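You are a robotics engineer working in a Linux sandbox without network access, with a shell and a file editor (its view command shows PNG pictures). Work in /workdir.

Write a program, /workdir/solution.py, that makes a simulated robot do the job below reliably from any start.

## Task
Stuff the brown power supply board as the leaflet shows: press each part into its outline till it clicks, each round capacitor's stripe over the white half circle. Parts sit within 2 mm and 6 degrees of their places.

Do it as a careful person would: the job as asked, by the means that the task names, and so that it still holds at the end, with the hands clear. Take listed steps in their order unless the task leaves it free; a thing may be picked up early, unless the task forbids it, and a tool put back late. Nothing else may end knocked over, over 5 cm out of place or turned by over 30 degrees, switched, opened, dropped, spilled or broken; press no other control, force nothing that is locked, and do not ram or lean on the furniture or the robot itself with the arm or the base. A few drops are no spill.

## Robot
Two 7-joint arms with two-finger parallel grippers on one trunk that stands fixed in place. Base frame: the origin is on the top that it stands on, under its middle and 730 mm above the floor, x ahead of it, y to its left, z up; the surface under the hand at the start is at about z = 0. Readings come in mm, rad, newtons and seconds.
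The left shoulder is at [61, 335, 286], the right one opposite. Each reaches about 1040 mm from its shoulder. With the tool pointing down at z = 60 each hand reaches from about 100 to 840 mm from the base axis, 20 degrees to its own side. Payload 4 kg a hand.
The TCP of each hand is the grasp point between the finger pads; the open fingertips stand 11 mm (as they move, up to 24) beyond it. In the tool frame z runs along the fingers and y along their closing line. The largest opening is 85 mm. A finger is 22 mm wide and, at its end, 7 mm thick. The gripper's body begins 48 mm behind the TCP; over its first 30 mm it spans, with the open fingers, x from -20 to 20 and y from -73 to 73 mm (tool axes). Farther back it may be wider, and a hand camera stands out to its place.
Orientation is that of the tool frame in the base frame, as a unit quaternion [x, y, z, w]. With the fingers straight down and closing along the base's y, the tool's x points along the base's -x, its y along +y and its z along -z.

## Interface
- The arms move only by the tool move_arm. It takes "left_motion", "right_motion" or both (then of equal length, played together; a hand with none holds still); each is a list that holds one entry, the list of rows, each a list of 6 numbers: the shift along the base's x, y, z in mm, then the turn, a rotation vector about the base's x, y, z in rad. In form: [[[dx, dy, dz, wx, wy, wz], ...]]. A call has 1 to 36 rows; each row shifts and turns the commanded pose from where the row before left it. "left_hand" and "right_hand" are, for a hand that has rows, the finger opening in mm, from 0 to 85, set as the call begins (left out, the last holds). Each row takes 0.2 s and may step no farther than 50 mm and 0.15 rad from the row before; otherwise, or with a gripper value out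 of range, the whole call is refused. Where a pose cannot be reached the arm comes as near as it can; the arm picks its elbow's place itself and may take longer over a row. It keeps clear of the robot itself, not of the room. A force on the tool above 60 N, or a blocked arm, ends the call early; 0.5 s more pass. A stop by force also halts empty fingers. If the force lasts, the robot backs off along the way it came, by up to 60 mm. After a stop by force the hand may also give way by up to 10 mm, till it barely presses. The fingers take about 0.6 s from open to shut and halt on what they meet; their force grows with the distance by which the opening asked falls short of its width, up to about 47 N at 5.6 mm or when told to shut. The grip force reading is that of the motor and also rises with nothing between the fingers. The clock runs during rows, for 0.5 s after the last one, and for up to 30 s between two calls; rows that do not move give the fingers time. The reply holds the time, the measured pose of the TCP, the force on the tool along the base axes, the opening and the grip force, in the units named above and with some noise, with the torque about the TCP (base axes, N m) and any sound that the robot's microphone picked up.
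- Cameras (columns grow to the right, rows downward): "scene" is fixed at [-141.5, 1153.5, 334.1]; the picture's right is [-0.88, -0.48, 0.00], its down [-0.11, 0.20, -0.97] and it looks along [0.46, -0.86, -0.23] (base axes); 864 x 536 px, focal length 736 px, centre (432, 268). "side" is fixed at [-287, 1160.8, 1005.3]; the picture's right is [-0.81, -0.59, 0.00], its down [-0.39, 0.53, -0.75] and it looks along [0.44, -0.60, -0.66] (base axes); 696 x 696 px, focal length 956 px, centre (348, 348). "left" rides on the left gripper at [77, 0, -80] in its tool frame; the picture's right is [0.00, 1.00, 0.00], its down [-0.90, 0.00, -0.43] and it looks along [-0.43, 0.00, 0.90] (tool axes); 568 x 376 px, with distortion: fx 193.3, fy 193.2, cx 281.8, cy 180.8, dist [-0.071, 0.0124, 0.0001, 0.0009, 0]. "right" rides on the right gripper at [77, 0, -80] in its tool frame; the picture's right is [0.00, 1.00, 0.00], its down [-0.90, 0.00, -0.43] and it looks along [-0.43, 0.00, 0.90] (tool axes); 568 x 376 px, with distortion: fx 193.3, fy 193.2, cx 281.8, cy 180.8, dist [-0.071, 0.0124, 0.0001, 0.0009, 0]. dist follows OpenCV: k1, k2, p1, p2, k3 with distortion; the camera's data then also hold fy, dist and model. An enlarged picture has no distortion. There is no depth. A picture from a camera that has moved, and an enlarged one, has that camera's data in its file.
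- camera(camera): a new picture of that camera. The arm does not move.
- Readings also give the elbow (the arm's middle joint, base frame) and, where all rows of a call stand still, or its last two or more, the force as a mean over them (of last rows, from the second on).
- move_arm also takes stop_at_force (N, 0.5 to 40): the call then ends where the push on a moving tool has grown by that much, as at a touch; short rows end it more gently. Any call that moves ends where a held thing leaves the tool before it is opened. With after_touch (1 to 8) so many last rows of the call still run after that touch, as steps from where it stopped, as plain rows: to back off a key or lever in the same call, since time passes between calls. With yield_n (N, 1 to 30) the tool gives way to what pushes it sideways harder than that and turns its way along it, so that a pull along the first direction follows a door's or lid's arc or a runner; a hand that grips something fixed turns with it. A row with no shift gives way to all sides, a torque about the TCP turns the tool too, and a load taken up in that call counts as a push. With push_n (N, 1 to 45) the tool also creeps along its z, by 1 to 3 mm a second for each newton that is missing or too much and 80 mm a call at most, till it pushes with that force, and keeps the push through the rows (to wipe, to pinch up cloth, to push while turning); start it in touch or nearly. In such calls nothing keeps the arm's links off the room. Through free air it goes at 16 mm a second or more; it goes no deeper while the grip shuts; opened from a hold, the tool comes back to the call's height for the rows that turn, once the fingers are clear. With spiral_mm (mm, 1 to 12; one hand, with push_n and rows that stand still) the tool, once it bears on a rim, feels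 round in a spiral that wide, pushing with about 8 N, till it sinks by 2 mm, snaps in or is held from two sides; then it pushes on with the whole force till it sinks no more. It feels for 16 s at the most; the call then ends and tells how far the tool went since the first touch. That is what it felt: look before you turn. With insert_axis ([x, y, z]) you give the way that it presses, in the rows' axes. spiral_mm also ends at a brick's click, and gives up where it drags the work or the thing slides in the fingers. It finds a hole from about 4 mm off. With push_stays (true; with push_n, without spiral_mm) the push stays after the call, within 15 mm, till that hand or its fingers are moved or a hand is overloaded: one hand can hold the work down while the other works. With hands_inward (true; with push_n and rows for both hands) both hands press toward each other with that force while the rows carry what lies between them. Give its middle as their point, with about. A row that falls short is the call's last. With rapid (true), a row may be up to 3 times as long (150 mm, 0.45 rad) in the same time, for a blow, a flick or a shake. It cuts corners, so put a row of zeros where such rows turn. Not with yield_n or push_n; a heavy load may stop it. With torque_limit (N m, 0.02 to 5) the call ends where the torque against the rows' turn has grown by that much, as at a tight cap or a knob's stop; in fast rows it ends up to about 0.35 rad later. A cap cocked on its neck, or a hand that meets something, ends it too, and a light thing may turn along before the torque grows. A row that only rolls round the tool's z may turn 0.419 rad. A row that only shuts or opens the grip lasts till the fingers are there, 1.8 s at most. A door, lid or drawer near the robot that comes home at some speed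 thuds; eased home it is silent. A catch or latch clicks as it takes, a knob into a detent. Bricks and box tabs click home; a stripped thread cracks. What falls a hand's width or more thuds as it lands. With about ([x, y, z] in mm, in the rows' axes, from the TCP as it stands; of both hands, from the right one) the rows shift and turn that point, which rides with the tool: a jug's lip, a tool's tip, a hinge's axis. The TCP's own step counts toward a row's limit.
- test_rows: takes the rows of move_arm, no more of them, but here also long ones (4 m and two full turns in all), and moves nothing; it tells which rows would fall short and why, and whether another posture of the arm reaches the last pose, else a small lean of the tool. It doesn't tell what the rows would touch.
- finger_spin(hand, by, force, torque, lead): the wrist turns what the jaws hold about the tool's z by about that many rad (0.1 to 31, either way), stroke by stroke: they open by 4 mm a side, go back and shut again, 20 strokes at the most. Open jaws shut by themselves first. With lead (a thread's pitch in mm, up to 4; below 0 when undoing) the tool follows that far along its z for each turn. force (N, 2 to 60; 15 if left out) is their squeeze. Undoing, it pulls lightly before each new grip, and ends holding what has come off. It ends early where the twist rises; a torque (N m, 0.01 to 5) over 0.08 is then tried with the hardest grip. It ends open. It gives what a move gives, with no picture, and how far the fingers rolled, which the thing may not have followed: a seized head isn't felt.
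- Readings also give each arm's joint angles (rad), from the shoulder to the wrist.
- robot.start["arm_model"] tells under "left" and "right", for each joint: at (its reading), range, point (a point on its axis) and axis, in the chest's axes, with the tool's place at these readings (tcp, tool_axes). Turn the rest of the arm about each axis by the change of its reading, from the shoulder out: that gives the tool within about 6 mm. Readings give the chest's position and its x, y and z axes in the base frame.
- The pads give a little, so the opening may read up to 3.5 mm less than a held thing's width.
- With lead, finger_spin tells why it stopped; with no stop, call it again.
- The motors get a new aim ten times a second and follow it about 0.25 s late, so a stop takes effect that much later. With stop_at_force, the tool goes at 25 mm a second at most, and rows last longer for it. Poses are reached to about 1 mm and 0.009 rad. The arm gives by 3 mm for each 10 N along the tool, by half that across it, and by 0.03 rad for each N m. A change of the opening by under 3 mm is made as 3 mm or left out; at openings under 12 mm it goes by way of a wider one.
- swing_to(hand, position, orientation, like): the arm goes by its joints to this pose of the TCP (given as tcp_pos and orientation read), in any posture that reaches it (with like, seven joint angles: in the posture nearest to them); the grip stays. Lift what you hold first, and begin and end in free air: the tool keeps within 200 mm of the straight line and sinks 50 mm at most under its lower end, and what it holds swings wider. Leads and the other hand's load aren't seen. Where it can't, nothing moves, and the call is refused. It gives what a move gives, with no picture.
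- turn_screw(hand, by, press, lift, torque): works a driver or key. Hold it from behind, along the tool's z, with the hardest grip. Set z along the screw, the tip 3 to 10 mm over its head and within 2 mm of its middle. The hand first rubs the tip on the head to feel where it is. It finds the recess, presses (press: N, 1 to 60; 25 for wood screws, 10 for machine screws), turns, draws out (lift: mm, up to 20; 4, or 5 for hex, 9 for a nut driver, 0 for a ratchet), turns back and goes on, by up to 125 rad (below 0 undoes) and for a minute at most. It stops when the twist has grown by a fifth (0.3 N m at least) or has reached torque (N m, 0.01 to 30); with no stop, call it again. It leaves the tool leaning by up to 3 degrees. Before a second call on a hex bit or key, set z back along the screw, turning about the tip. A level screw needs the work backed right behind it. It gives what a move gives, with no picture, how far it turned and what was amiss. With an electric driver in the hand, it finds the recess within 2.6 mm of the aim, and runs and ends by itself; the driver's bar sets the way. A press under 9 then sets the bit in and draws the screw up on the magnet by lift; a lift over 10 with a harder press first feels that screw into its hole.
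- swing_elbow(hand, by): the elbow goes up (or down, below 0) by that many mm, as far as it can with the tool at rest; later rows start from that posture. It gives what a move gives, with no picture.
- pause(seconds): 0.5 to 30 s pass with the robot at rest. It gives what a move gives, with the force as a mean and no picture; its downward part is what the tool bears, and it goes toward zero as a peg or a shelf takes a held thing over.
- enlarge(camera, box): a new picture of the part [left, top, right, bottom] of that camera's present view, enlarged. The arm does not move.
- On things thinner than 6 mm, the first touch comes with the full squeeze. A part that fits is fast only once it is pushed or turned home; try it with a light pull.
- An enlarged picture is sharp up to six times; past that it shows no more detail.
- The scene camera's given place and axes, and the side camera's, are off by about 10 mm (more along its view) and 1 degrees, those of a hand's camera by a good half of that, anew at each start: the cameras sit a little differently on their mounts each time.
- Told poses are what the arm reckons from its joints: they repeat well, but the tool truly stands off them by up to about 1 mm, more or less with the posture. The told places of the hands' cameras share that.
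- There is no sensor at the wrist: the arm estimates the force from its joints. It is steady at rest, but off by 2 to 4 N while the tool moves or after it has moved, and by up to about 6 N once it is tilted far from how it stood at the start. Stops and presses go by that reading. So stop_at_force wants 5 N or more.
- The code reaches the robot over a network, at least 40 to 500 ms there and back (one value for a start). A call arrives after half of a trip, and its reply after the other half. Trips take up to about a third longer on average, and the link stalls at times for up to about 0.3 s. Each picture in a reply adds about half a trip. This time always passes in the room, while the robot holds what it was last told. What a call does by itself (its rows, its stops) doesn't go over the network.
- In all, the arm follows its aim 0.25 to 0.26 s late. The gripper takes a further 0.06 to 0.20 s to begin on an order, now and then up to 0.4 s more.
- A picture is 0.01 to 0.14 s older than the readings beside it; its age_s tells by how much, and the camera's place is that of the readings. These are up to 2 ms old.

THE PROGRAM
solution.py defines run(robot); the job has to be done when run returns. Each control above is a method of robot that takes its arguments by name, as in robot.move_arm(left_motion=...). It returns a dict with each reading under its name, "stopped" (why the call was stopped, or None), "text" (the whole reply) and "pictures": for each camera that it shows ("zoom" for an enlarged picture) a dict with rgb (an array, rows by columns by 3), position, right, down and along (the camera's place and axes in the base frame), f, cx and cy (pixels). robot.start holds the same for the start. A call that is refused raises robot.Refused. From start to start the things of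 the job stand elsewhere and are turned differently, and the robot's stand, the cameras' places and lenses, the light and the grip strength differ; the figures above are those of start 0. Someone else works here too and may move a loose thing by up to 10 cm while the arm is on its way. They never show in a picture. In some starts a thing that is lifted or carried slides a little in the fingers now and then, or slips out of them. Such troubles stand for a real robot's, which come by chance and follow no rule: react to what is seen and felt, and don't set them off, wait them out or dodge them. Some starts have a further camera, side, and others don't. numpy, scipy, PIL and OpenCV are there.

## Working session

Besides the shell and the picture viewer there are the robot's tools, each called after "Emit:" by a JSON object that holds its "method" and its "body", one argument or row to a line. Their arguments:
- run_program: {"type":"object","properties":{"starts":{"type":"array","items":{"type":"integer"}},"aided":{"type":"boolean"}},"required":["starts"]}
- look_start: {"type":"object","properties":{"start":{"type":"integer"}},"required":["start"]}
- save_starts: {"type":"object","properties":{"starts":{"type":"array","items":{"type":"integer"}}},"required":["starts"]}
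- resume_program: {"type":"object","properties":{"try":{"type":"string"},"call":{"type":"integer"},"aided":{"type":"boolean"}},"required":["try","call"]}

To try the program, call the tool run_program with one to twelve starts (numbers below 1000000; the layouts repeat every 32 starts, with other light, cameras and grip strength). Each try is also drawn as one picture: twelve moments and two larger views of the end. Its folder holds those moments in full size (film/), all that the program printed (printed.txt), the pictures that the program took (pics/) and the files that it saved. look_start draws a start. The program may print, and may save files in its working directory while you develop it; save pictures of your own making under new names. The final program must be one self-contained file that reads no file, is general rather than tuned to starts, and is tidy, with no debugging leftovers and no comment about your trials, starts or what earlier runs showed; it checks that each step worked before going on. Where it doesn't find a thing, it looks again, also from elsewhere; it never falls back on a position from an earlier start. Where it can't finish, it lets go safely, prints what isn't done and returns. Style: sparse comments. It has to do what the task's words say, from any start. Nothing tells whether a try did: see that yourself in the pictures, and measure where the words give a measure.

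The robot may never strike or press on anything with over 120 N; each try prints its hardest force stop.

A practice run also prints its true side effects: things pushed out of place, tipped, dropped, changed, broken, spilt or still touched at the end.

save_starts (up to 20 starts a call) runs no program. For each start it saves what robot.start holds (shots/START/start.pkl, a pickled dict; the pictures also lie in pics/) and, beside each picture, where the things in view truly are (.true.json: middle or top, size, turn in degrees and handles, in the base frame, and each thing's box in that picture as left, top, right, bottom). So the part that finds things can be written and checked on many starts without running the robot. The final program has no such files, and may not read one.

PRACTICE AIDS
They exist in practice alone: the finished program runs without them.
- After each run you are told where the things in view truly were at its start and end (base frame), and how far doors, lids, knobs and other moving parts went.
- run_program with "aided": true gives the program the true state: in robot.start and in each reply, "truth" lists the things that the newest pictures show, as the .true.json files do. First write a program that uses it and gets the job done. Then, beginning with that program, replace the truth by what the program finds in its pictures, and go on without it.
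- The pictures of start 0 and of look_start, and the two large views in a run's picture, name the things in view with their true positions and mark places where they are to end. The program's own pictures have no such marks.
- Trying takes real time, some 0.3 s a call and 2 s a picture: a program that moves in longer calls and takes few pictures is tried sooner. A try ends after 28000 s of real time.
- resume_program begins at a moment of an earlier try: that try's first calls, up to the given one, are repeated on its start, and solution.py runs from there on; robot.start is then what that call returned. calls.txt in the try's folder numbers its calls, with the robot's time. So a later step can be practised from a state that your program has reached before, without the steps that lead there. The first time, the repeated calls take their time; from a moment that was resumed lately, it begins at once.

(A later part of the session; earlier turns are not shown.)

```bash
cd /workdir && cat src/a_geometry.py src/b_view.py src/c_parts.py
```

```text
"""Stuffs the brown power supply board. Lengths are in mm, poses are 4 x 4 matrices."""
from contextlib import suppress
from itertools import takewhile

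import cv2
import numpy as np
from scipy.optimize import least_squares
from scipy.sparse.csgraph import dijkstra
from scipy.spatial import ConvexHull
from scipy.spatial.transform import Rotation as Rot

X, Y, Z = np.eye(3)
HANDS = ('left', 'right')
OTHER = {'left': 'right', 'right': 'left'}
RANDOM = np.random.default_rng(1)
norm = np.linalg.norm


class Trouble(Exception):
    """A step did not work."""


class Hopeless(Exception):
    """The job cannot go on."""


def rot(v):
    return Rot.from_rotvec(v).as_matrix()


def rotvec(R):
    return Rot.from_matrix(R).as_rotvec()


def frame(R=None, p=(0, 0, 0)):
    R, p = np.eye(3) if R is None else np.asarray(R), np.asarray(p)
    T = np.zeros(np.broadcast_shapes(R.shape[:-2], p.shape[:-1]) + (4, 4))
    T[..., :3, :3], T[..., :3, 3], T[..., 3, 3] = R, p, 1
    return T


def shift(x=0, y=0, z=0):
    return frame(None, [x, y, z])


def turn(axis, degrees):
    return frame(rot(np.multiply.outer(np.radians(degrees), axis)))


def inv(T):
    R = np.swapaxes(T[..., :3, :3], -1, -2)
    return frame(R, -(R @ T[..., :3, 3:])[..., 0])


def apply(T, P):
    at = T[:3, 3] if T.ndim == 2 else T[..., None, :3, 3]
    return np.asarray(P) @ np.swapaxes(T[..., :3, :3], -1, -2) + at


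def unit(v):
    v = np.asarray(v, float)
    return v / np.maximum(norm(v, axis=-1, keepdims=True), 1e-12)


def aimed(z, y, p=(0, 0, 0)):
    z = unit(z)
    x = unit(np.cross(y, z))
    return frame(np.stack([x, np.cross(z, x), z], -1), p)


def nudged(T, v, about=(0, 0, 0)):
    """T shifted by v[:3] and turned by the rotation vector v[3:] about one of its own points."""
    v = np.asarray(v)
    R = rot(v[..., 3:]) @ T[..., :3, :3]
    return frame(R, T[..., :3, 3] + v[..., :3] + (T[..., :3, :3] - R) @ np.asarray(about, float))


def apart(A, B):
    """Distance and angle in degrees between two poses."""
    return norm(A[:3, 3] - B[:3, 3]), np.degrees(norm(rotvec(A[:3, :3] @ B[:3, :3].T)))


def twist_between(A, B):
    """The turn about the upright in degrees that leads from one pose to another."""
    return np.degrees(rotvec(B[:3, :3] @ A[:3, :3].T)[2])


def between(A, B, share):
    step = np.r_[B[:3, 3] - A[:3, 3], rotvec(B[:3, :3] @ A[:3, :3].T)]
    return nudged(A, np.multiply.outer(share, step))


def grid(*axes):
    return np.stack(np.meshgrid(*axes, indexing='ij'), -1).reshape(-1, len(axes))


class Solid:
    """A box given by its ranges in a frame, its edges along z rounded by a radius."""

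    def __init__(self, x, y, z, pose=np.eye(4), radius=0):
        ranges = np.array([(-r, r) if np.isscalar(r) else sorted(r) for r in (x, y, z)], float)
        self.half, self.radius = np.ptp(ranges, axis=1) / 2, radius
        self.pose = pose @ shift(*ranges.mean(1))
        self.back = inv(self.pose)

    def moved(self, T, grow=0):
        return Solid(*(self.half + grow), T @ self.pose, self.radius and self.radius + grow)

    def distance(self, P):
        q = np.abs(apply(self.back, P)) - self.half
        d = outside(q[..., 0] + self.radius, q[..., 1] + self.radius) - self.radius
        return outside(d, q[..., 2])

    def points(self, step):
        P = grid(*[np.linspace(-h, h, int(np.ceil(2 * h / step)) + 1) for h in self.half])
        P = P[(np.abs(P) > self.half - 1e-6).any(1)]
        over = np.maximum(np.abs(P[:, :2]) - self.half[:2] + self.radius, 0)
        P[:, :2] -= np.sign(P[:, :2]) * unit(over) * np.maximum(norm(over, axis=1, keepdims=True) - self.radius, 0)
        return apply(self.pose, P)

    def entry(self, eye, rays):
        """Where rays of about unit length enter the box; infinite if they miss it or the eye is right at it."""
        slabs, near, far = list(zip(self.back, self.half)), -np.inf, np.inf
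        if self.radius:
            across = (self.half[:2].sum() - 2 * self.radius) / 2 ** 0.5 + self.radius
            slabs += [((self.back[0] + side * self.back[1]) / 2 ** 0.5, across) for side in (1, -1)]
        for plane, half in slabs:
            rate = rays @ plane[:3] + 1e-9
            middle, span = -(eye @ plane[:3] + plane[3]) / rate, half / np.abs(rate)
            near, far = np.maximum(near, middle - span), np.minimum(far, middle + span)
        return np.where((near < far) & (near > 25), near, np.inf)


def outside(a, b):
    return np.hypot(np.maximum(a, 0), np.maximum(b, 0)) + np.minimum(np.maximum(a, b), 0)


def clearance(solids, P, most=60):
    flat = P.reshape(-1, 3)
    low, high, gap = flat.min(0, initial=1e4), flat.max(0, initial=-1e4), np.full(len(flat), float(most))
    for solid in solids:
        if solid.distance((low + high) / 2) < norm(high - low) / 2 + most:
            gap = np.minimum(gap, solid.distance(flat))
    return gap.reshape(P.shape[:-1])


class Chain:
    """The kinematics of one arm."""

    def __init__(self, model, chest):
        self.at = np.array(model['at'])
        self.low, self.high = np.array(model['range']).T
        self.point = np.array(model['point']) + chest
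        self.axis = unit(model['axis'])
        axes = Rot.from_matrix(np.array(model['tool_axes']).T).as_matrix()
        self.tcp = frame(axes, np.array(model['tcp']) + chest)
        self.skew = [np.cross(np.eye(3), a) for a in self.axis]
        self.straight, P, A = (a[0] for a in self.forward(np.zeros(7)))
        self.sign, self.shoulder = np.sign(A.sum(1)), np.r_[P[0, :2], P[1, 2]]
        self.links = np.diff([P[1, 2], P[3, 2], P[5, 2], self.straight[2, 3]])

    def forward(self, Q):
        Q = np.atleast_2d(Q) - self.at
        R, t = np.tile(np.eye(3), (len(Q), 1, 1)), np.zeros((len(Q), 3))
        sin, cos = np.sin(Q)[..., None, None], np.cos(Q)[..., None, None]
        points, axes = [], []
        for j, K in enumerate(self.skew):
            points.append(R @ self.point[j] + t)
            axes.append(R @ self.axis[j])
            R = R @ (np.eye(3) + sin[:, j] * K + (1 - cos[:, j]) * (K @ K))
            t = points[-1] - R @ self.point[j]
        return frame(R, t) @ self.tcp, np.stack(points, 1), np.stack(axes, 1)

    def solve(self, goals, seeds, margin=0.08, rounds=30):
        goals = np.reshape(goals, (-1, 4, 4))
        low, high = self.low + margin, self.high - margin
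        Q = np.clip(np.broadcast_to(seeds, (len(goals), 7)), low, high)
        for _ in range(rounds):
            T, P, A = self.forward(Q)
            angle = rotvec(goals[:, :3, :3] @ T[:, :3, :3].transpose(0, 2, 1))
            error = np.hstack([(goals[:, :3, 3] - T[:, :3, 3]) / 300, angle])
            if np.abs(error).max() < 1e-4:
                break
            J = np.concatenate([np.cross(A, T[:, None, :3, 3] - P) / 300, A], 2)
            for _ in range(2):
                step = (J @ np.linalg.solve(J.transpose(0, 2, 1) @ J + 2e-3 * np.eye(6), error[..., None]))[..., 0]
                J = J * ~(((Q <= low) & (step < 0)) | ((Q >= high) & (step > 0)))[..., None]
            Q = np.clip(Q + step / np.maximum(1, 2 * np.abs(step).max(1, keepdims=True)), low, high)
        return Q, np.abs(error).max(1) < 2e-3

    def guesses(self, goals, swivels):
        """Rough postures for each goal, for each swivel of the elbow and both ways of bending the wrist."""
        upper, fore, hand = self.links
        reach = goals[:, :3, 3] - hand * goals[:, :3, 2] - self.shoulder
        bend = np.arccos(np.clip(((reach ** 2).sum(1) - upper ** 2 - fore ** 2) / (2 * upper * fore), -1, 1))
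        lean = np.arctan2(np.hypot(*reach.T[:2]), reach[:, 2]) - np.arctan2(fore * np.sin(bend), upper + fore * np.cos(bend))
        heading = np.arctan2(reach[:, 1], reach[:, 0])
        found = []
        for swivel in swivels:
            R = rot(unit(reach) * swivel) @ rot(np.outer(heading, Z)) @ rot(np.outer(lean, Y))
            one, two = euler(R)
            first = np.where(np.abs(one[:, 2:]) < np.pi / 2, one, two)
            R = (R @ rot(np.outer(bend, Y))).transpose(0, 2, 1) @ goals[:, :3, :3] @ self.straight[:3, :3].T
            found += [np.c_[first, bend, last] * self.sign for last in euler(R)]
        return np.stack(found, 1)


def euler(R):
    """Both sets of z, y, z angles of rotations."""
    a = np.stack([np.arctan2(R[:, 1, 2], R[:, 0, 2]), np.arccos(np.clip(R[:, 2, 2], -1, 1)),
                  np.arctan2(R[:, 2, 1], -R[:, 2, 0])], 1)
    return a, (a * [1, -1, 1] + [2 * np.pi, np.pi, 2 * np.pi]) % (2 * np.pi) - np.pi


# Pictures

class View:
    """A picture with the lens and the pose of its camera; slack is how far that may be off."""
    slack = 0.5

    def __init__(self, rgb, f, centre, pose, distortion=None):
        self.rgb, self.f, self.centre, self.pose = rgb, f, np.array(centre), pose
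        self.k = (0, 0) if distortion is None else distortion[:2]

    def pixels(self, P):
        P = apply(inv(self.pose), P)
        xy = P[..., :2] / np.maximum(P[..., 2:], 1e-3)
        if self.k[0]:
            r2 = np.minimum((xy ** 2).sum(-1, keepdims=True), 6)
            xy = xy * (1 + self.k[0] * r2 + self.k[1] * r2 ** 2)
        return xy * self.f + self.centre

    def flat(self, plane, xs, ys):
        """The picture as it lies on a plane, rows along the plane's x, and which of it was seen."""
        uv = self.pixels(apply(plane, grid(xs, ys, [0]))).reshape(len(xs), len(ys), 2).astype('f4')
        seen = ((uv > 1) & (uv < np.array(self.rgb.shape[1::-1]) - 2)).all(2)
        return cv2.remap(self.rgb, uv, None, cv2.INTER_CUBIC), seen


# The parts. Each stands on the origin of its own frame as it does on the board, pins down, stripe toward -y.

PIN, STRIPE = 4.0, 38
# Per colour: hue in degrees and its tolerance, range of saturation, range of brightness.
COLOURS = {
    'red': (4, 7, 0.5, 2.5, 20, 255), 'yellow': (52, 6, 0.55, 3, 40, 255), 'blue': (225, 19, 0.35, 2.5, 25, 255),
    'green': (142, 14, 0.25, 2, 20, 255), 'teal': (181, 12, 0.28, 2, 25, 255), 'copper': (27, 8, 0.6, 2.5, 0, 120),
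    'brown': (22, 9, 0.25, 0.8, 10, 100), 'cream': (51, 12, 0.14, 0.33, 55, 255), 'white': (0, 999, 0, 0.13, 85, 255),
    'dark': (0, 999, 0, 0.16, 0, 75), 'metal': (0, 999, 0, 0.12, 45, 255), 'pink': (350, 14, 0.17, 0.5, 60, 255),
    'ivory': (48, 16, 0.12, 0.38, 55, 255), 'chalk': (0, 999, 0, 0.15, 85, 255), 'mirror': (15, 28, 0, 0.8, 45, 255),
    'any': (0, 999, 0, 9, 0, 255)}
# In the shade of the fingers, pale and glossy things take on the tint of what is around.
SHADED = {**COLOURS, 'ivory': (45, 45, 0.05, 0.7, 30, 255), 'chalk': (0, 999, 0, 0.4, 35, 255), 'metal': (0, 999, 0, 0.3, 30, 255),
          'dark': (15, 28, 0, 0.55, 0, 80), 'white': (0, 999, 0, 0.25, 75, 255), 'mirror': (15, 35, 0, 1.1, 25, 255),
          'green': (125, 45, 0.08, 2, 10, 255), 'cream': (45, 25, 0.1, 0.6, 50, 255), 'copper': (24, 12, 0.35, 2.5, 0, 170),
          'teal': (178, 22, 0.14, 2, 15, 255), 'brown': (18, 18, 0.15, 1.1, 10, 110)}
NAMES = list(COLOURS)
CUBE = frame(Rot.create_group('O').as_matrix().round())


def spans(*ranges):
    return [(-r, r) if np.isscalar(r) else r for r in ranges]


def thinned(points, weights, count):
    return points[np.searchsorted(np.cumsum(weights), (np.arange(count) + 0.5) * weights.sum() / count)]


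def box(x, y, z, radius=0):
    corners = grid(*[(low + radius, high - radius) for low, high in spans(x, y, z)])
    if not radius:
        return corners
    ball = unit(grid(*[(0, 1, 2)] * 3)[1:])
    ball = np.unique(ball.round(6), axis=0)
    return np.vstack([c + radius * ball * s for c, s in zip(corners, grid(*[(-1, 1)] * 3))])


def lathe(profile, angles=np.arange(0, 360, 15), at=(0, 0)):
    a = np.radians(angles)
    return np.vstack([np.c_[at[0] + r * np.sin(a), at[1] - r * np.cos(a), np.full(len(a), z)] for r, z in profile])


def bevelled(x, y, z, bevel):
    return np.vstack([box(x, y, (z[0], z[1] - bevel)), box(x - bevel, y, z)])


class Piece:
    """A convex piece of one colour, with points on its faces and along its edges."""

    def __init__(self, colour, corners, weight=1.0):
        self.colour, self.weight, self.corners = NAMES.index(colour), weight, corners
        hull = ConvexHull(corners)
        self.planes = np.unique(hull.equations.round(4) + 0.0, axis=0)
        normals, triangles = hull.equations[:, :3], corners[hull.simplices]
        area = norm(np.cross(*(triangles[:, 1:] - triangles[:, :1]).transpose(1, 0, 2)), axis=1) / 2
        count = int(np.clip(area.sum() / 3, 12, 500))
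        picks = np.searchsorted(np.cumsum(area), (np.arange(count) + 0.5) * area.sum() / count)
        P = (triangles[picks] * RANDOM.dirichlet([1, 1, 1], count)[..., None]).sum(1)
        self.faces = np.c_[P, normals[picks], np.tile([area.sum() / count, self.colour], (count, 1))]
        i, k = np.nonzero(hull.neighbors > np.arange(len(area))[:, None])
        j = hull.neighbors[i, k]
        i, j, k = (v[(normals[i] * normals[j]).sum(1) < 0.9999] for v in (i, j, k))
        a, b = triangles[i, (k + 1) % 3], triangles[i, (k + 2) % 3]
        length = norm(b - a, axis=1)
        counts = np.where(length > 0.3, np.ceil(length / max(1.3 / weight, length.max() / 40)), 0).astype(int)
        e = np.repeat(np.arange(len(a)), counts)
        share = np.concatenate([(np.arange(n) + 0.5) / n for n in counts])
        self.edges = np.c_[a[e] + share[:, None] * (b - a)[e], unit(b - a)[e], normals[i][e], normals[j][e],
                           weight * length[e] / counts[e], np.full(len(e), self.colour)]

    def depth(self, P):
        return -(P @ self.planes[:, :3].T + self.planes[:, 3]).max(-1)

    def span(self, P, way, skin=0):
        """Where lines through some points enter and leave the piece."""
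        room, rate = -(P @ self.planes[:, :3].T + self.planes[:, 3] + skin), self.planes[:, :3] @ way + 1e-7
        return (room[:, rate < 0] / rate[rate < 0]).max(1), (room[:, rate > 0] / rate[rate > 0]).min(1)

    def hides(self, P, toward):
        enter, leave = self.span(P, toward, 0.12)
        return leave > np.maximum(enter, 0.05)


class Shape:
    """A rigid thing made of convex pieces."""

    def __init__(self, pieces):
        self.pieces, self.aspects, self.sketches = [Piece(*p) for p in pieces], {}, {}
        faces, edges = (np.vstack([getattr(p, key) for p in self.pieces]) for key in ('faces', 'edges'))
        buried = [np.max([p.depth(P[:, :3]) for p in self.pieces], 0) > 0.1 for P in (faces, edges)]
        self.faces, edges = faces[~buried[0]], edges[~buried[1]]
        angle = np.radians(np.arange(15, 360, 30))[:, None, None]
        ring = edges[:, :3] + 0.25 * (np.cos(angle) * edges[:, 6:9] + np.sin(angle) * np.cross(edges[:, 3:6], edges[:, 6:9]))
        filled = np.any([(p.depth(ring) > 0) & (edges[:, 13] == p.colour) for p in self.pieces], 0).sum(0)
        sharp = (edges[:, 6:9] * edges[:, 9:12]).sum(1) < 0.75
        self.edges = edges[~(sharp & (filled == 6)) & (filled < 11)]
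        corners = np.vstack([p.corners for p in self.pieces])
        self.hull = corners[ConvexHull(corners).vertices]
        self.middle = (corners.min(0) * [1, 1, 0] + corners.max(0)) / 2
        self.reach = norm(self.hull - self.middle, axis=1).max()

    def aspect(self, toward, fineness):
        """What shows from a direction: face points (place, area, colour) and edge points (place, way, outward, length, colour)."""
        key = tuple(np.round(unit(toward) * fineness))
        if key not in self.aspects:
            if len(self.aspects) > 150:
                self.aspects.clear()
            d, faces, edges = unit(key), self.faces, self.edges
            faces = faces[faces[:, 3:6] @ d > 0.15]
            one, two = edges[:, 6:9] @ d, edges[:, 9:12] @ d
            rim, sharp = one * two <= 0, (edges[:, 6:9] * edges[:, 9:12]).sum(1) < 0.75
            length = edges[:, 12] * norm(np.cross(edges[:, 3:6], d), axis=1) * np.where(rim, 1, 0.5)
            edges = np.c_[edges[:, :6], edges[:, 6:9] + edges[:, 9:12], length, edges[:, 13]]
            edges = edges[(rim | sharp) & (np.maximum(one, two) > 0) & (np.abs(edges[:, 3:6] @ d) < 0.9)]
            faces = np.c_[faces[:, :3], faces[:, 6] * (faces[:, 3:6] @ d), faces[:, 7]]
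            P = np.vstack([faces[:, :3], edges[:, :3]])
            shown = ~np.any([p.hides(P, d) for p in self.pieces], 0)
            self.aspects[key] = faces[shown[:len(faces)]].astype('f4'), edges[shown[len(faces):]].astype('f4')
        return self.aspects[key]

    def sketch(self, towards):
        """A few evenly spread points of the aspects from many directions."""
        keys, index = np.unique(np.round(unit(towards) * 3), axis=0, return_inverse=True)
        for key in set(map(tuple, keys)) - set(self.sketches):
            faces, edges = self.aspect(key, 3)
            self.sketches[key] = thinned(faces, faces[:, 3], 30), thinned(edges, edges[:, 9], 50)
        return (np.array([self.sketches[tuple(key)][i] for key in keys])[index] for i in (0, 1))


def header(colour, x):
    return [(colour, box(x, 5, (0, 2.2))), (colour, box(x - 0.5, 4.5, (2.2, 2.8)), 0.01), (colour, box(x, 5, (2.8, 12))),
            ('any', box(x - 0.9, 4.1, (12, 12.15)), 0.5)]


def can(colour, stripe, r, height):
    lip, disc, vent, top = r + 0.15, 0.72 * r, 0.58 * r, (height + 0.25, height + 0.3)
    band = [(lip, 0.7), (lip, height - 0.7), (lip - 0.7, height + 0.1), (disc, height + 0.1)]
    return [(colour, lathe([(r - 0.7, 0), (r, 0.7), (r, height - 0.7), (r - 0.7, height)])),
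            (stripe, lathe(band, np.linspace(-1, 1, 5) * (STRIPE + 18 / r))), ('metal', lathe([(disc, height), (disc, top[0])]), 0.6),
            ('any', box(vent, 0.25, top), 1.2), ('any', box(0.25, vent, top), 1.2)]


def transformer(tape, base, core, band, coil, flange, label, bevel, radius):
    top = core[2][1]
    return [('dark', box(*base)), ('dark', bevelled(core[0] - 0.15, core[1], (core[2][0], top - 0.15), bevel)),
            (tape, bevelled(core[0], band, core[2], bevel)), (tape, box(*coil, radius)), ('dark', box(*flange)),
            ('white', box(label, band, (top, top + 0.15)))]


def choke():
    def drum(r, x0, x1):
        return lathe([(r, x0), (r, x1)])[:, [2, 1, 0]] + 12 * Z
    return [('dark', box(11, 9, (0, 2.5))), ('dark', box(12.5, 3, (19.5, 23.5))),
            ('dark', box((9.4, 12.5), 3, (2.5, 19.5))), ('dark', box((-12.5, -9.4), 3, (2.5, 19.5))),
            ('copper', drum(8.6, -8.3, 8.3)), ('dark', drum(9, -0.6, 0.6)),
            ('dark', drum(9, 8.3, 9.4)), ('dark', drum(9, -9.4, -8.3))]


def heat_sink():
    fins = [('mirror', box((a, a + 1.4), (2, 9), (0, 32)), 0.5) for a in np.linspace(-20, 18.6, 8)]
    screw = ('any', box(3, (-6, -1.5), (15, 21)), 0.01)
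    return [('mirror', box(20, (-1.5, 2), (0, 32))), ('dark', box(5, (-6, -1.5), (3, 15))), screw] + fins


class Kind(Shape):
    """A kind of part, with the score of a usual right fit, the block that it fills and the ways that it can rest."""

    def __init__(self, name, usual, pins, pieces):
        weight = 1.6 + len(pieces) / 4
        legs = [('any', lathe([(0.5, 0), (0.5, 0.8 - PIN), (0.2, -PIN)], np.arange(0, 360, 30), p), weight) for p in pins]
        super().__init__(pieces + legs)
        self.name, self.usual, self.pins, self.round = name, usual, np.array(pins, float), 'round' in name
        body = np.vstack([p[1] for p in pieces])
        self.low, self.high = body.min(0), body.max(0)
        self.size = self.high - self.low
        self.block = Solid(*zip(self.low, self.high), radius=self.size[0] / 2 * self.round)
        self.solids = [self.block, Solid(*zip(self.pins.min(0) - 0.5, self.pins.max(0) + 0.5), (-PIN, 0))]
        self.keyed = self.round or sorted(map(tuple, self.pins)) != sorted(map(tuple, -self.pins))
        if self.round:
            rolls = [90, -90, 0, 180, 45, -45, 135, -135]
        else:
            rolls = [0, 180, 90, -90] if self.keyed else [0, 90]
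        rests = np.array([turn(X, 90) @ turn(Z, r) for r in rolls] + [turn(X, 180)] + [np.eye(4)] * (len(pins) > 2))
        self.rests = np.array([self.rested(T, (0, 0, 0)) for T in rests])
        # Poses that look much the same.
        twins = [T for T in CUBE if np.abs(np.abs(T[:3, :3]) @ self.size / self.size - 1).max() < 0.25]
        if self.round:
            twins = [T @ turn(Z, a) for T in (np.eye(4), turn(X, 180)) for a in range(0, 360, 30)]
        self.twins = shift(*self.middle) @ np.array(twins) @ shift(*-self.middle)

    def differ(self, A, B):
        """Whether two poses differ in more than what the part's symmetry allows."""
        a, b = (apply(T, np.c_[self.pins, np.zeros(len(self.pins))]) for T in (A, B))
        return norm(a - b if self.keyed else np.minimum(abs(a - b), abs(a - b[::-1])), axis=1).max() > 2.5

    def rested(self, T, place):
        """A pose turned like T with the middle over a place and the lowest point on it."""
        return shift(*(place - np.r_[apply(T, self.middle)[:2], apply(T, self.hull)[:, 2].min()])) @ T


def make_kinds():
    return {
        'relay': Kind('blue relay', 0.58, [(-7, 0), (6, 6), (6, -6)], [('blue', box(9.38, 7.88, (0.1, 15.9)))]),
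        'long': Kind('long cream header', 0.72, [(12, 0), (-12, 0)], header('ivory', 15)),
        'short': Kind('short white header', 0.6, [(4, 0), (-4, 0)], header('chalk', 7)),
        'red': Kind('red dipped capacitor', 0.66, [(8.75, 0), (-8.75, 0)], [('red', box(11.4, 5.7, (0.2, 19.5), 3.8))]),
        'yellow': Kind('yellow block capacitor', 0.65, [(11.25, 0), (-11.25, 0)], [('yellow', box(13, 6, (0, 20)))]),
        'green': Kind('green round capacitor', 0.51, [(0, 3.75), (0, -3.75)], can('green', 'cream', 8, 26)),
        'black': Kind('black round capacitor', 0.58, [(0, 2.5), (0, -2.5)], can('dark', 'white', 6.25, 20)),
        'choke': Kind('copper line choke', 0.55, grid((6.5, -6.5), (5, -5)), choke()),
        'large': Kind('large yellow transformer', 0.38, [(7, 13), (-7, 13), (12, -13), (-12, -13)],
                      transformer('yellow', (15, 16, (0, 2.5)), (17.7, 5.5, (4.2, 30)), 4, (11.5, 14, (5, 22.3)),
                                  (12, 14.5, (22.3, 22.9)), (-11, 4), 1, 1.5)),
        'teal': Kind('small teal transformer', 0.46, [(0, 7.5), (7, -7.5), (-7, -7.5)],
                     transformer('teal', (9, 10, (0, 3)), (10.5, 3.75, (4.2, 20)), 2.6, (7, 8.5, (4.5, 14)),
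                                 (7.3, 9, (14, 14.6)), (-7.5, 2.5), 0.7, 2.5)),
        'brown': Kind('big brown round capacitor', 0.46, [(0, 5), (0, -5)], can('brown', 'white', 12.5, 40)),
        'sink': Kind('finned heat sink', 0.7, [(17, 0), (-17, 0), (0, -4)], heat_sink())}


KINDS = make_kinds()
# The leaflet's steps in their order: kind and place on the board.
SLOTS = [('relay', -104, 6), ('long', 97, -60), ('short', -108, 58),
         ('red', -102, -52), ('red', -18, -52), ('yellow', -72, 58), ('yellow', -66, 6),
         ('green', 68, 18), ('green', 103, 18), ('green', 103, -18), ('black', 68, -18), ('black', 55, -56),
         ('choke', -31, 56), ('choke', -26, 6), ('large', 23, 3), ('teal', 20, -52),
         ('brown', -60, -50), ('sink', 23, 58), ('sink', 86, 58)]
HOLES = np.array([(x + a, y + b, 0) for key, x, y in SLOTS for a, b in KINDS[key].pins])
NEEDED = {key: sum(slot[0] == key for slot in SLOTS) for key in KINDS}
for _k, _v in KINDS.items(): _v.label = _k
```

```bash
cd /workdir && sed -n '80,140p' dev/v.py; cat src/c_zfit.py
```

```text
        px=np.vstack([cv2.blur(v.rgb,(5,5))[::8,::8] for v in mine]); hu,sa,br=hues(px,np.ones(3)); w=np.median(px[(sa<0.2)&(br>70)&(br<235)],0)
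        for v in mine: v.white=w/w.mean()
def surveyed(s,run='017'):
    r='%s_start%d'%(run,s); vs=[v for v in load(r) if v.tag.startswith('survey')]; whiten(vs)
    b=Bench(cal(r)['board']); tiles=[v for v in vs if v.f>300]
    b.find_pads(tiles); b.find_leaflet([v for v in vs if v.f<300]); return b,tiles,vs
def censused(s,run='020'):
    r='%s_start%d'%(run,s); L=load(r); vs=[v for v in L if v.tag=='survey']; whiten(vs)
    global debug; d=debug; debug=lambda *a:0
    b=Bench(cal(r)['board']); tiles=[v for v in vs if v.f>300]
    b.find_pads(tiles); b.find_leaflet([v for v in vs if v.f<300]); debug=d
    G={}
    for v in L:
        if v.tag.startswith('clue'): G.setdefault(v.tag,[]).append(v)
    loose=[Part(KINDS[k],T,sc) for k,T,sc in pickle.load(open(f'/workdir/runs/{r}/loose.pkl','rb'))]
    return b,tiles,[(t.split()[2],float(t.split()[3]),np.array(t.split()[4:],float),V) for t,V in G.items()],loose
STARTS=[0,2,4,5,6,7,8,9,11,12]
def allcases(starts=None,name='cases'):
    C=pickle.load(open(f'/workdir/tmp/{name}.pkl','rb'))
    for s in starts or STARTS:
        d,G=pickle.load(open(f'/workdir/tmp/case{s}.pkl','rb')); b=Bench.__new__(Bench); b.__dict__.update(d)
        for c,g in zip([c for c in C if c['s']==s],G): yield c,b,g[3]
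class FakeRobot:
    def __init__(self,s): self.start=pickle.load(open(f'/workdir/shots/{s}/start.pkl','rb'))
def planning(s,run='020'):
    d,G=pickle.load(open(f'/workdir/tmp/case{s}.pkl','rb')); b=Bench(d['board']); b.pads,b.leaflet=d['pads'],d['leaflet']
    b.loose=[b.settled(Part(KINDS[k],T,sc)) for k,T,sc in pickle.load(open(f'/workdir/runs/{run}_start{s}/loose.pkl','rb'))]
    rig=Rig(FakeRobot(s)); rig.room=b.room(); return rig,b,Planner(rig,b)
def fits(run):
    out=[]
    with open(f'/workdir/runs/{run}/fits.pkl','rb') as f:
        while True:
            try: out.append(pickle.load(f))
            except EOFError: break
    return out
def views_n(run,ns):
    out={}
    with open(f'/workdir/runs/{run}/views.pkl','rb') as f:
        while len(out)<len(set(ns)):
            try: d=pickle.load(f)
            except EOFError: break
            if d['n'] in ns:
                v=View.__new__(View); v.__dict__.update(d); v.solids=[Solid(*h,p,r) for h,p,r in d['raw']]; out[d['n']]=v
    return out
def sheet(ims,cols,path='/workdir/tmp/a.png'):
    h,w=ims[0].shape[:2]; rows=-(-len(ims)//cols); S=np.zeros((rows*h,cols*w,3),'u1')
    for i,im in enumerate(ims): S[i//cols*h:(i//cols+1)*h,i%cols*w:(i%cols+1)*w]=im
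    cv2.imwrite(path,S)
def label(im,t): cv2.putText(im,t,(3,14),0,0.45,(0,0,0),3); cv2.putText(im,t,(3,14),0,0.45,(0,255,255),1); return im
def benched(run):
    c=cal(run); b=Bench(c['board'])
    for k,L in c['fixed'].items(): setattr(b,k,[Solid(*h,p,r) for h,p,r in L])
    return b
def tagged(run,test):
    out={}
    with open(f'/workdir/runs/{run}/views.pkl','rb') as f:
        last=None
        while True:
            try: d=pickle.load(f)
            except EOFError: break
            if test(d):


# Fitting shapes to pictures

def hues(rgb, white):
    r, g, b = np.log(rgb / white + 8, dtype='f4').transpose(2, 0, 1)
    u, v = r - (g + b) / 2, 0.866 * (g - b)
    return np.degrees(np.arctan2(v, u)), np.hypot(u, v), rgb.mean(2, dtype='f4')


def likeness(colour, hue, saturation, brightness):
    mean, spread, low, high, dim, bright = colour
    miss = (np.maximum(np.abs((hue - mean + 180) % 360 - 180) - spread, 0) / 10) ** 2
    if not low:
        miss = np.minimum(miss, (np.maximum(saturation - 0.25, 0) / 0.04) ** 2)
    miss += (np.maximum(np.maximum(low - saturation, saturation - high), 0) / (0.04 + 0.2 * low)) ** 2
    miss += (np.maximum(np.maximum(dim - brightness, brightness - bright), 0) / 22) ** 2
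    return np.exp(-miss)


def sample(image, uv, nearest=False):
    flat = uv.reshape(-1, uv.shape[-2], 2).astype('f4')
    out = cv2.remap(image, flat, None, cv2.INTER_NEAREST if nearest else cv2.INTER_LINEAR)
    return out.reshape(uv.shape[:-1] + image.shape[2:])


class Chip(View):
    """A cut-out of a picture, aimed at a point, at a given number of pixels per mm there."""

    def __init__(self, view, target, reach, scale, solids=(), palette=COLOURS):
        eye = view.pose[:3, 3]
        far = norm(target - eye)
        self.scale = min(scale, 1.3 * view.f / far)
        half = int(reach * self.scale)
        super().__init__(None, self.scale * far, (half, half), aimed(target - eye, view.pose[:3, 1], eye))
        self.told, self.slack, self.palette = self.pose, view.slack, palette
        steps = np.arange(-half, half + 1) / self.f
        rays = grid(steps, steps, [1])[:, [1, 0, 2]].reshape(len(steps), -1, 3) @ self.pose[:3, :3].T
        uv = view.pixels(eye + rays).astype('f4')
        blur = 0.4 * view.f / self.f
        rgb = view.rgb.astype('f4')
        self.rgb = cv2.remap(cv2.GaussianBlur(rgb, (0, 0), blur) if blur > 0.45 else rgb, uv, None, cv2.INTER_LINEAR,
                             borderMode=cv2.BORDER_REPLICATE)
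        few = np.linspace(0, 2 * half, 90).round().astype(int)
        depth, sight, rays = np.full((90, 90), 1e4), np.linspace(eye, target, 12), rays[few][:, few]
        for solid in view.solids + list(solids):
            if solid.distance(sight).min() < 1.5 * reach:
                depth = np.minimum(depth, solid.entry(eye, rays))
        self.depth = cv2.erode(cv2.resize(depth.astype('f4'), uv.shape[:2], interpolation=cv2.INTER_NEAREST_EXACT), np.ones((5, 5)))
        self.depth[((uv < 3) | (uv > np.array(view.rgb.shape[1::-1]) - 4)).any(2)] = 0
        self.hues = hues(cv2.GaussianBlur(self.rgb, (0, 0), 0.8), view.white)
        self.colours, self.known = np.zeros((len(NAMES),) + self.depth.shape, 'f4'), set()
        log = cv2.GaussianBlur(np.log(self.rgb + 20), (0, 0), 0.7)
        gx, gy = (cv2.Sobel(log, -1, a, b, scale=1 / 8) for a, b in ((1, 0), (0, 1)))
        xx, yy, xy = ((a * b).mean(2) for a, b in ((gx, gx), (gy, gy), (gx, gy)))
        self.faint = max(0.018 ** 2, 6 * np.median((xx + yy)[self.depth > 0]) if self.depth.any() else 0)
        self.tensor = np.dstack([xx + yy, xx - yy, 2 * xy])

    def colour(self, index, uv):
        for i in set(np.unique(index)) - self.known:
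            self.colours[i] = likeness(self.palette[NAMES[i]], *self.hues)
            self.known.add(i)
        uv = np.clip(uv + 0.5, 0, len(self.depth) - 1).astype(int)
        return self.colours[index, uv[..., 1], uv[..., 0]]

    def shows(self, P, uv):
        return sample(self.depth, uv, nearest=True) > (P - self.pose[:3, 3]) @ self.pose[:3, 2] - 2

    def aspect(self, shape, T, fineness):
        return shape.aspect((self.pose[:3, 3] - apply(T, shape.middle)) @ T[:3, :3], fineness)

    def contours(self, shape, T, sigma):
        """Looks for edges across the shape's own: their points, pixel normals, weights, evidence and offsets in mm."""
        edges = self.aspect(shape, T, 9 if sigma < 0.6 else 4)[1]
        edges = edges[::1 + len(edges) // (500 if sigma < 0.6 else 160)]
        P = apply(T, edges[:, :3])
        uv, ahead, out = self.pixels(np.array([P, P + edges[:, 3:6] @ T[:3, :3].T, P + edges[:, 6:9] @ T[:3, :3].T]))
        n = unit((ahead - uv)[:, ::-1] * [1, -1])
        n *= np.where(((out - uv) * n).sum(1, keepdims=True) < 0, -1, 1)
        sigma = max(sigma, 0.8 / self.scale)
        steps = np.arange(-int(2.5 * sigma * self.scale + 1.5), int(2.5 * sigma * self.scale + 1.5) + 1)
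        line = uv[:, None] + steps[:, None] * n[:, None]
        total, a, b = np.moveaxis(sample(self.tensor, line), 2, 0)
        across = np.sqrt(np.maximum(total + a * (n[:, :1] ** 2 - n[:, 1:] ** 2) + b * 2 * n[:, :1] * n[:, 1:], 0) / 2)
        strength = np.maximum(4 * across ** 2 - 3 * total, 0) / (total + self.faint)
        before, at, after = across[:, :-2], across[:, 1:-1], across[:, 2:]
        offset = (steps[1:-1] + vertex(before, at, after)) / self.scale
        inside = self.colour(edges[:, 10:].astype(int), line[:, 1:-1] - max(1.5, 0.5 * self.scale) * n[:, None])
        evidence = ((at >= before) & (at > after)) * strength[:, 1:-1] * (0.35 + 0.65 * inside)
        evidence *= np.exp(-offset ** 2 / (2 * sigma ** 2))
        offset = (evidence ** 2 * offset).sum(1) / ((evidence ** 2).sum(1) + 1e-9)
        return P, n, edges[:, 9] / edges[:, 9].sum(), self.shows(P, uv), evidence.max(1), offset


def vertex(before, at, after):
    return np.clip(0.5 * (after - before) / np.maximum(2 * at - before - after, 1e-9), -1, 1)


def sweep(shape, chips, poses, shifts, blur):
    """Scores each pose under each shift roughly. Gives each pose with its best shift, and the score."""
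    total = np.zeros((len(poses), len(shifts)))
    for chip in chips:
        chip.pose, size = chip.told, len(chip.depth)
        chip.colour(np.array([p.colour for p in shape.pieces]), np.zeros(2))
        lines = cv2.GaussianBlur(chip.tensor[..., 1:] / (chip.tensor[..., :1] + 2 * chip.faint), (0, 0), blur * chip.scale)
        lines = np.ascontiguousarray(np.moveaxis(lines, 2, 0)) * 2 * blur
        middle = apply(poses[0], shape.middle)
        moves = np.round(chip.pixels(middle + shifts) - chip.pixels(middle)).astype('i4')[:, None]
        for first in range(0, len(poses), 100):
            some = poses[first:first + 100]
            faces, edges = shape.sketch((chip.pose[:3, 3] - middle) @ some[:, :3, :3])
            P, n = apply(some, np.hstack([faces[..., :3], edges[..., :3]])), faces.shape[1]
            uv = chip.pixels(P)
            a, b = unit(chip.pixels(apply(some, edges[..., :3] + edges[..., 3:6])) - uv[:, n:]).astype('f4').transpose(2, 0, 1)
            at = (np.round(uv) @ [1, size]).astype('i4')[:, None] + moves[..., 0] + size * moves[..., 1]
            shown = chip.depth.take(at, mode='clip') > ((P - chip.pose[:3, 3]) @ chip.pose[:3, 2] - 5).astype('f4')[:, None]
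            colour = chip.colours.take(at[..., :n] + faces[:, None, :, 4].astype('i4') * size ** 2, mode='clip')
            cos, sin = (image.take(at[..., n:], mode='clip') * shown[..., n:] for image in lines)
            edge = cos @ (b * b - a * a)[..., None] - sin @ (2 * a * b)[..., None]
            total[first:first + 100] += ((colour - 0.5) * shown[..., :n]).mean(2) + edge[..., 0] / edges.shape[1]
    return frame(None, shifts[total.argmax(1)]) @ poses, total.max(1)


def distinct(shape, poses, scores, count, gap):
    """The best poses whose corners lie some way from those of any better one."""
    corners = apply(poses, shape.middle + shape.reach * np.eye(3))
    free, chosen = np.ones(len(poses), bool), []
    while free.any() and len(chosen) < count:
        chosen.append(np.argmax(np.where(free, scores, -np.inf)))
        free &= norm(corners - corners[chosen[-1]], axis=2).max(1) > gap
    return poses[chosen]


def refine(shape, chips, T, sigmas, anchor=None, play=np.full(6, 50.0), axes=np.eye(3)):
    """Draws a pose to the edges in the pictures, and each camera by its slack.
    Play is how far it is expected to lie from an anchor, along and about some axes, in mm and degrees."""
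    anchor, scale, count = T if anchor is None else anchor, np.r_[1, 1, 1, np.radians([5, 5, 5])], len(chips)
    spread = np.r_[play / np.r_[1, 1, 1, 5, 5, 5], np.repeat([c.slack for c in chips], 3)]
    for chip in chips:
        chip.pose = chip.told
    for sigma in sigmas:
        middle = apply(T, shape.middle)
        away = np.array([middle - apply(anchor, shape.middle), rotvec(T[:3, :3] @ anchor[:3, :3].T)]) @ axes
        away = np.r_[away.ravel() / scale, np.ravel([c.pose[:3, 3] - c.told[:3, 3] for c in chips])]
        stiffness = 0.005 * max(1, sigma / 0.3) ** 2 / spread ** 2
        H, g = np.diag(stiffness + 0.002 * sigma), -stiffness * away
        for i, chip in enumerate(chips):
            P, n, weight, shown, evidence, offset = chip.contours(shape, T, sigma)
            rays = unit(P - chip.pose[:3, 3])
            n = n @ chip.pose[:3, :2].T
            n -= rays * (n * rays).sum(1, keepdims=True)
            J = np.c_[np.c_[n @ axes, np.cross(P - middle, n) @ axes] * scale, np.kron(np.arange(count) == i, -n)]
            weight = weight * shown * evidence
            H, g = H + (J.T * weight) @ J, g + J.T @ (weight * offset)
        step = np.linalg.solve(H, g)
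        T = nudged(T, ((step[:6] * scale).reshape(2, 3) @ axes.T).ravel(), shape.middle)
        for chip, by in zip(chips, step[6:].reshape(-1, 3)):
            chip.pose = shift(*by) @ chip.pose
    return T


def judge(shape, chips, T, sigma=0.3):
    """How well edges and colours agree with a pose; about 1 for a right one in plain view."""
    rows = []
    for chip in chips:
        _, _, length, shown, evidence, _ = chip.contours(shape, T, sigma)
        faces = chip.aspect(shape, T, 9)[0]
        P = apply(T, faces[:, :3])
        uv = chip.pixels(P)
        area = faces[:, 3] / faces[:, 3].sum() * chip.shows(P, uv)
        rows.append([length * shown @ evidence, length @ shown, area @ chip.colour(faces[:, 4].astype(int), uv), area.sum()])
    edge, length, colour, area = np.mean(rows, 0)
    return (edge - 0.2 * length + 0.5 * (colour - 0.6 * area)) / shape.usual / max(length, 0.6) ** 0.7


def read_top(chips, kind, T):
    """Turns a round capacitor's pose onto the cross of its vent, if a picture shows that.
    Also tells how plainly the stripe's ends show on the rim, up to about 1."""
    r, top = kind.high[0], T @ shift(z=kind.high[2])
    chip = min(chips, key=lambda c: c.pose[:3, 2] @ T[:3, 2])
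    if chip.pose[:3, 2] @ T[:3, 2] > -0.35:
        return T, 0
    image = np.log(cv2.GaussianBlur(chip.rgb[..., 0], (0, 0), 0.7) + 8)

    def shade(tries, P):
        return sample(image, chip.pixels(apply(top @ frame(None, tries * [1, 1, 0]) @ turn(Z, tries[:, 2]), P)))

    cross = apply(turn(Z, [0, 90, 180, 270]), grid(np.linspace(0.14, 0.48, 4) * r, [-0.65, 0, 0.65], [0])).reshape(-1, 3)
    tries = grid(np.linspace(-1, 1, 9), np.linspace(-1, 1, 9), np.arange(-45, 45, 4))
    for step in (0.5, 0.2, 0.08, 0):
        lines = shade(tries, cross).reshape(len(tries), 4, -1, 3)
        arms = (np.minimum(lines[..., 0], lines[..., 2]) - lines[..., 1]).mean(2)
        best, depth = tries[arms.sum(1).argmax()], np.sort(arms[arms.sum(1).argmax()])[1]
        tries = best + step * grid(*[range(-2, 3)] * 3) * [0.25, 0.25, 4]
    if depth < 0.1:
        return T, 0
    rim = lathe([(share * r, -0.15) for share in (0.77, 0.82, 0.87)], grid([-STRIPE, STRIPE], [-9, -6, 6, 9]).sum(1))
    ends = np.minimum(np.diff(shade(best[None], rim).reshape(3, 2, 2, 2).mean((0, 3)))[:, 0] * [1, -1], 0.5)
    return T @ turn(Z, best[2]), max(ends.min() + ends.mean(), 0)
```

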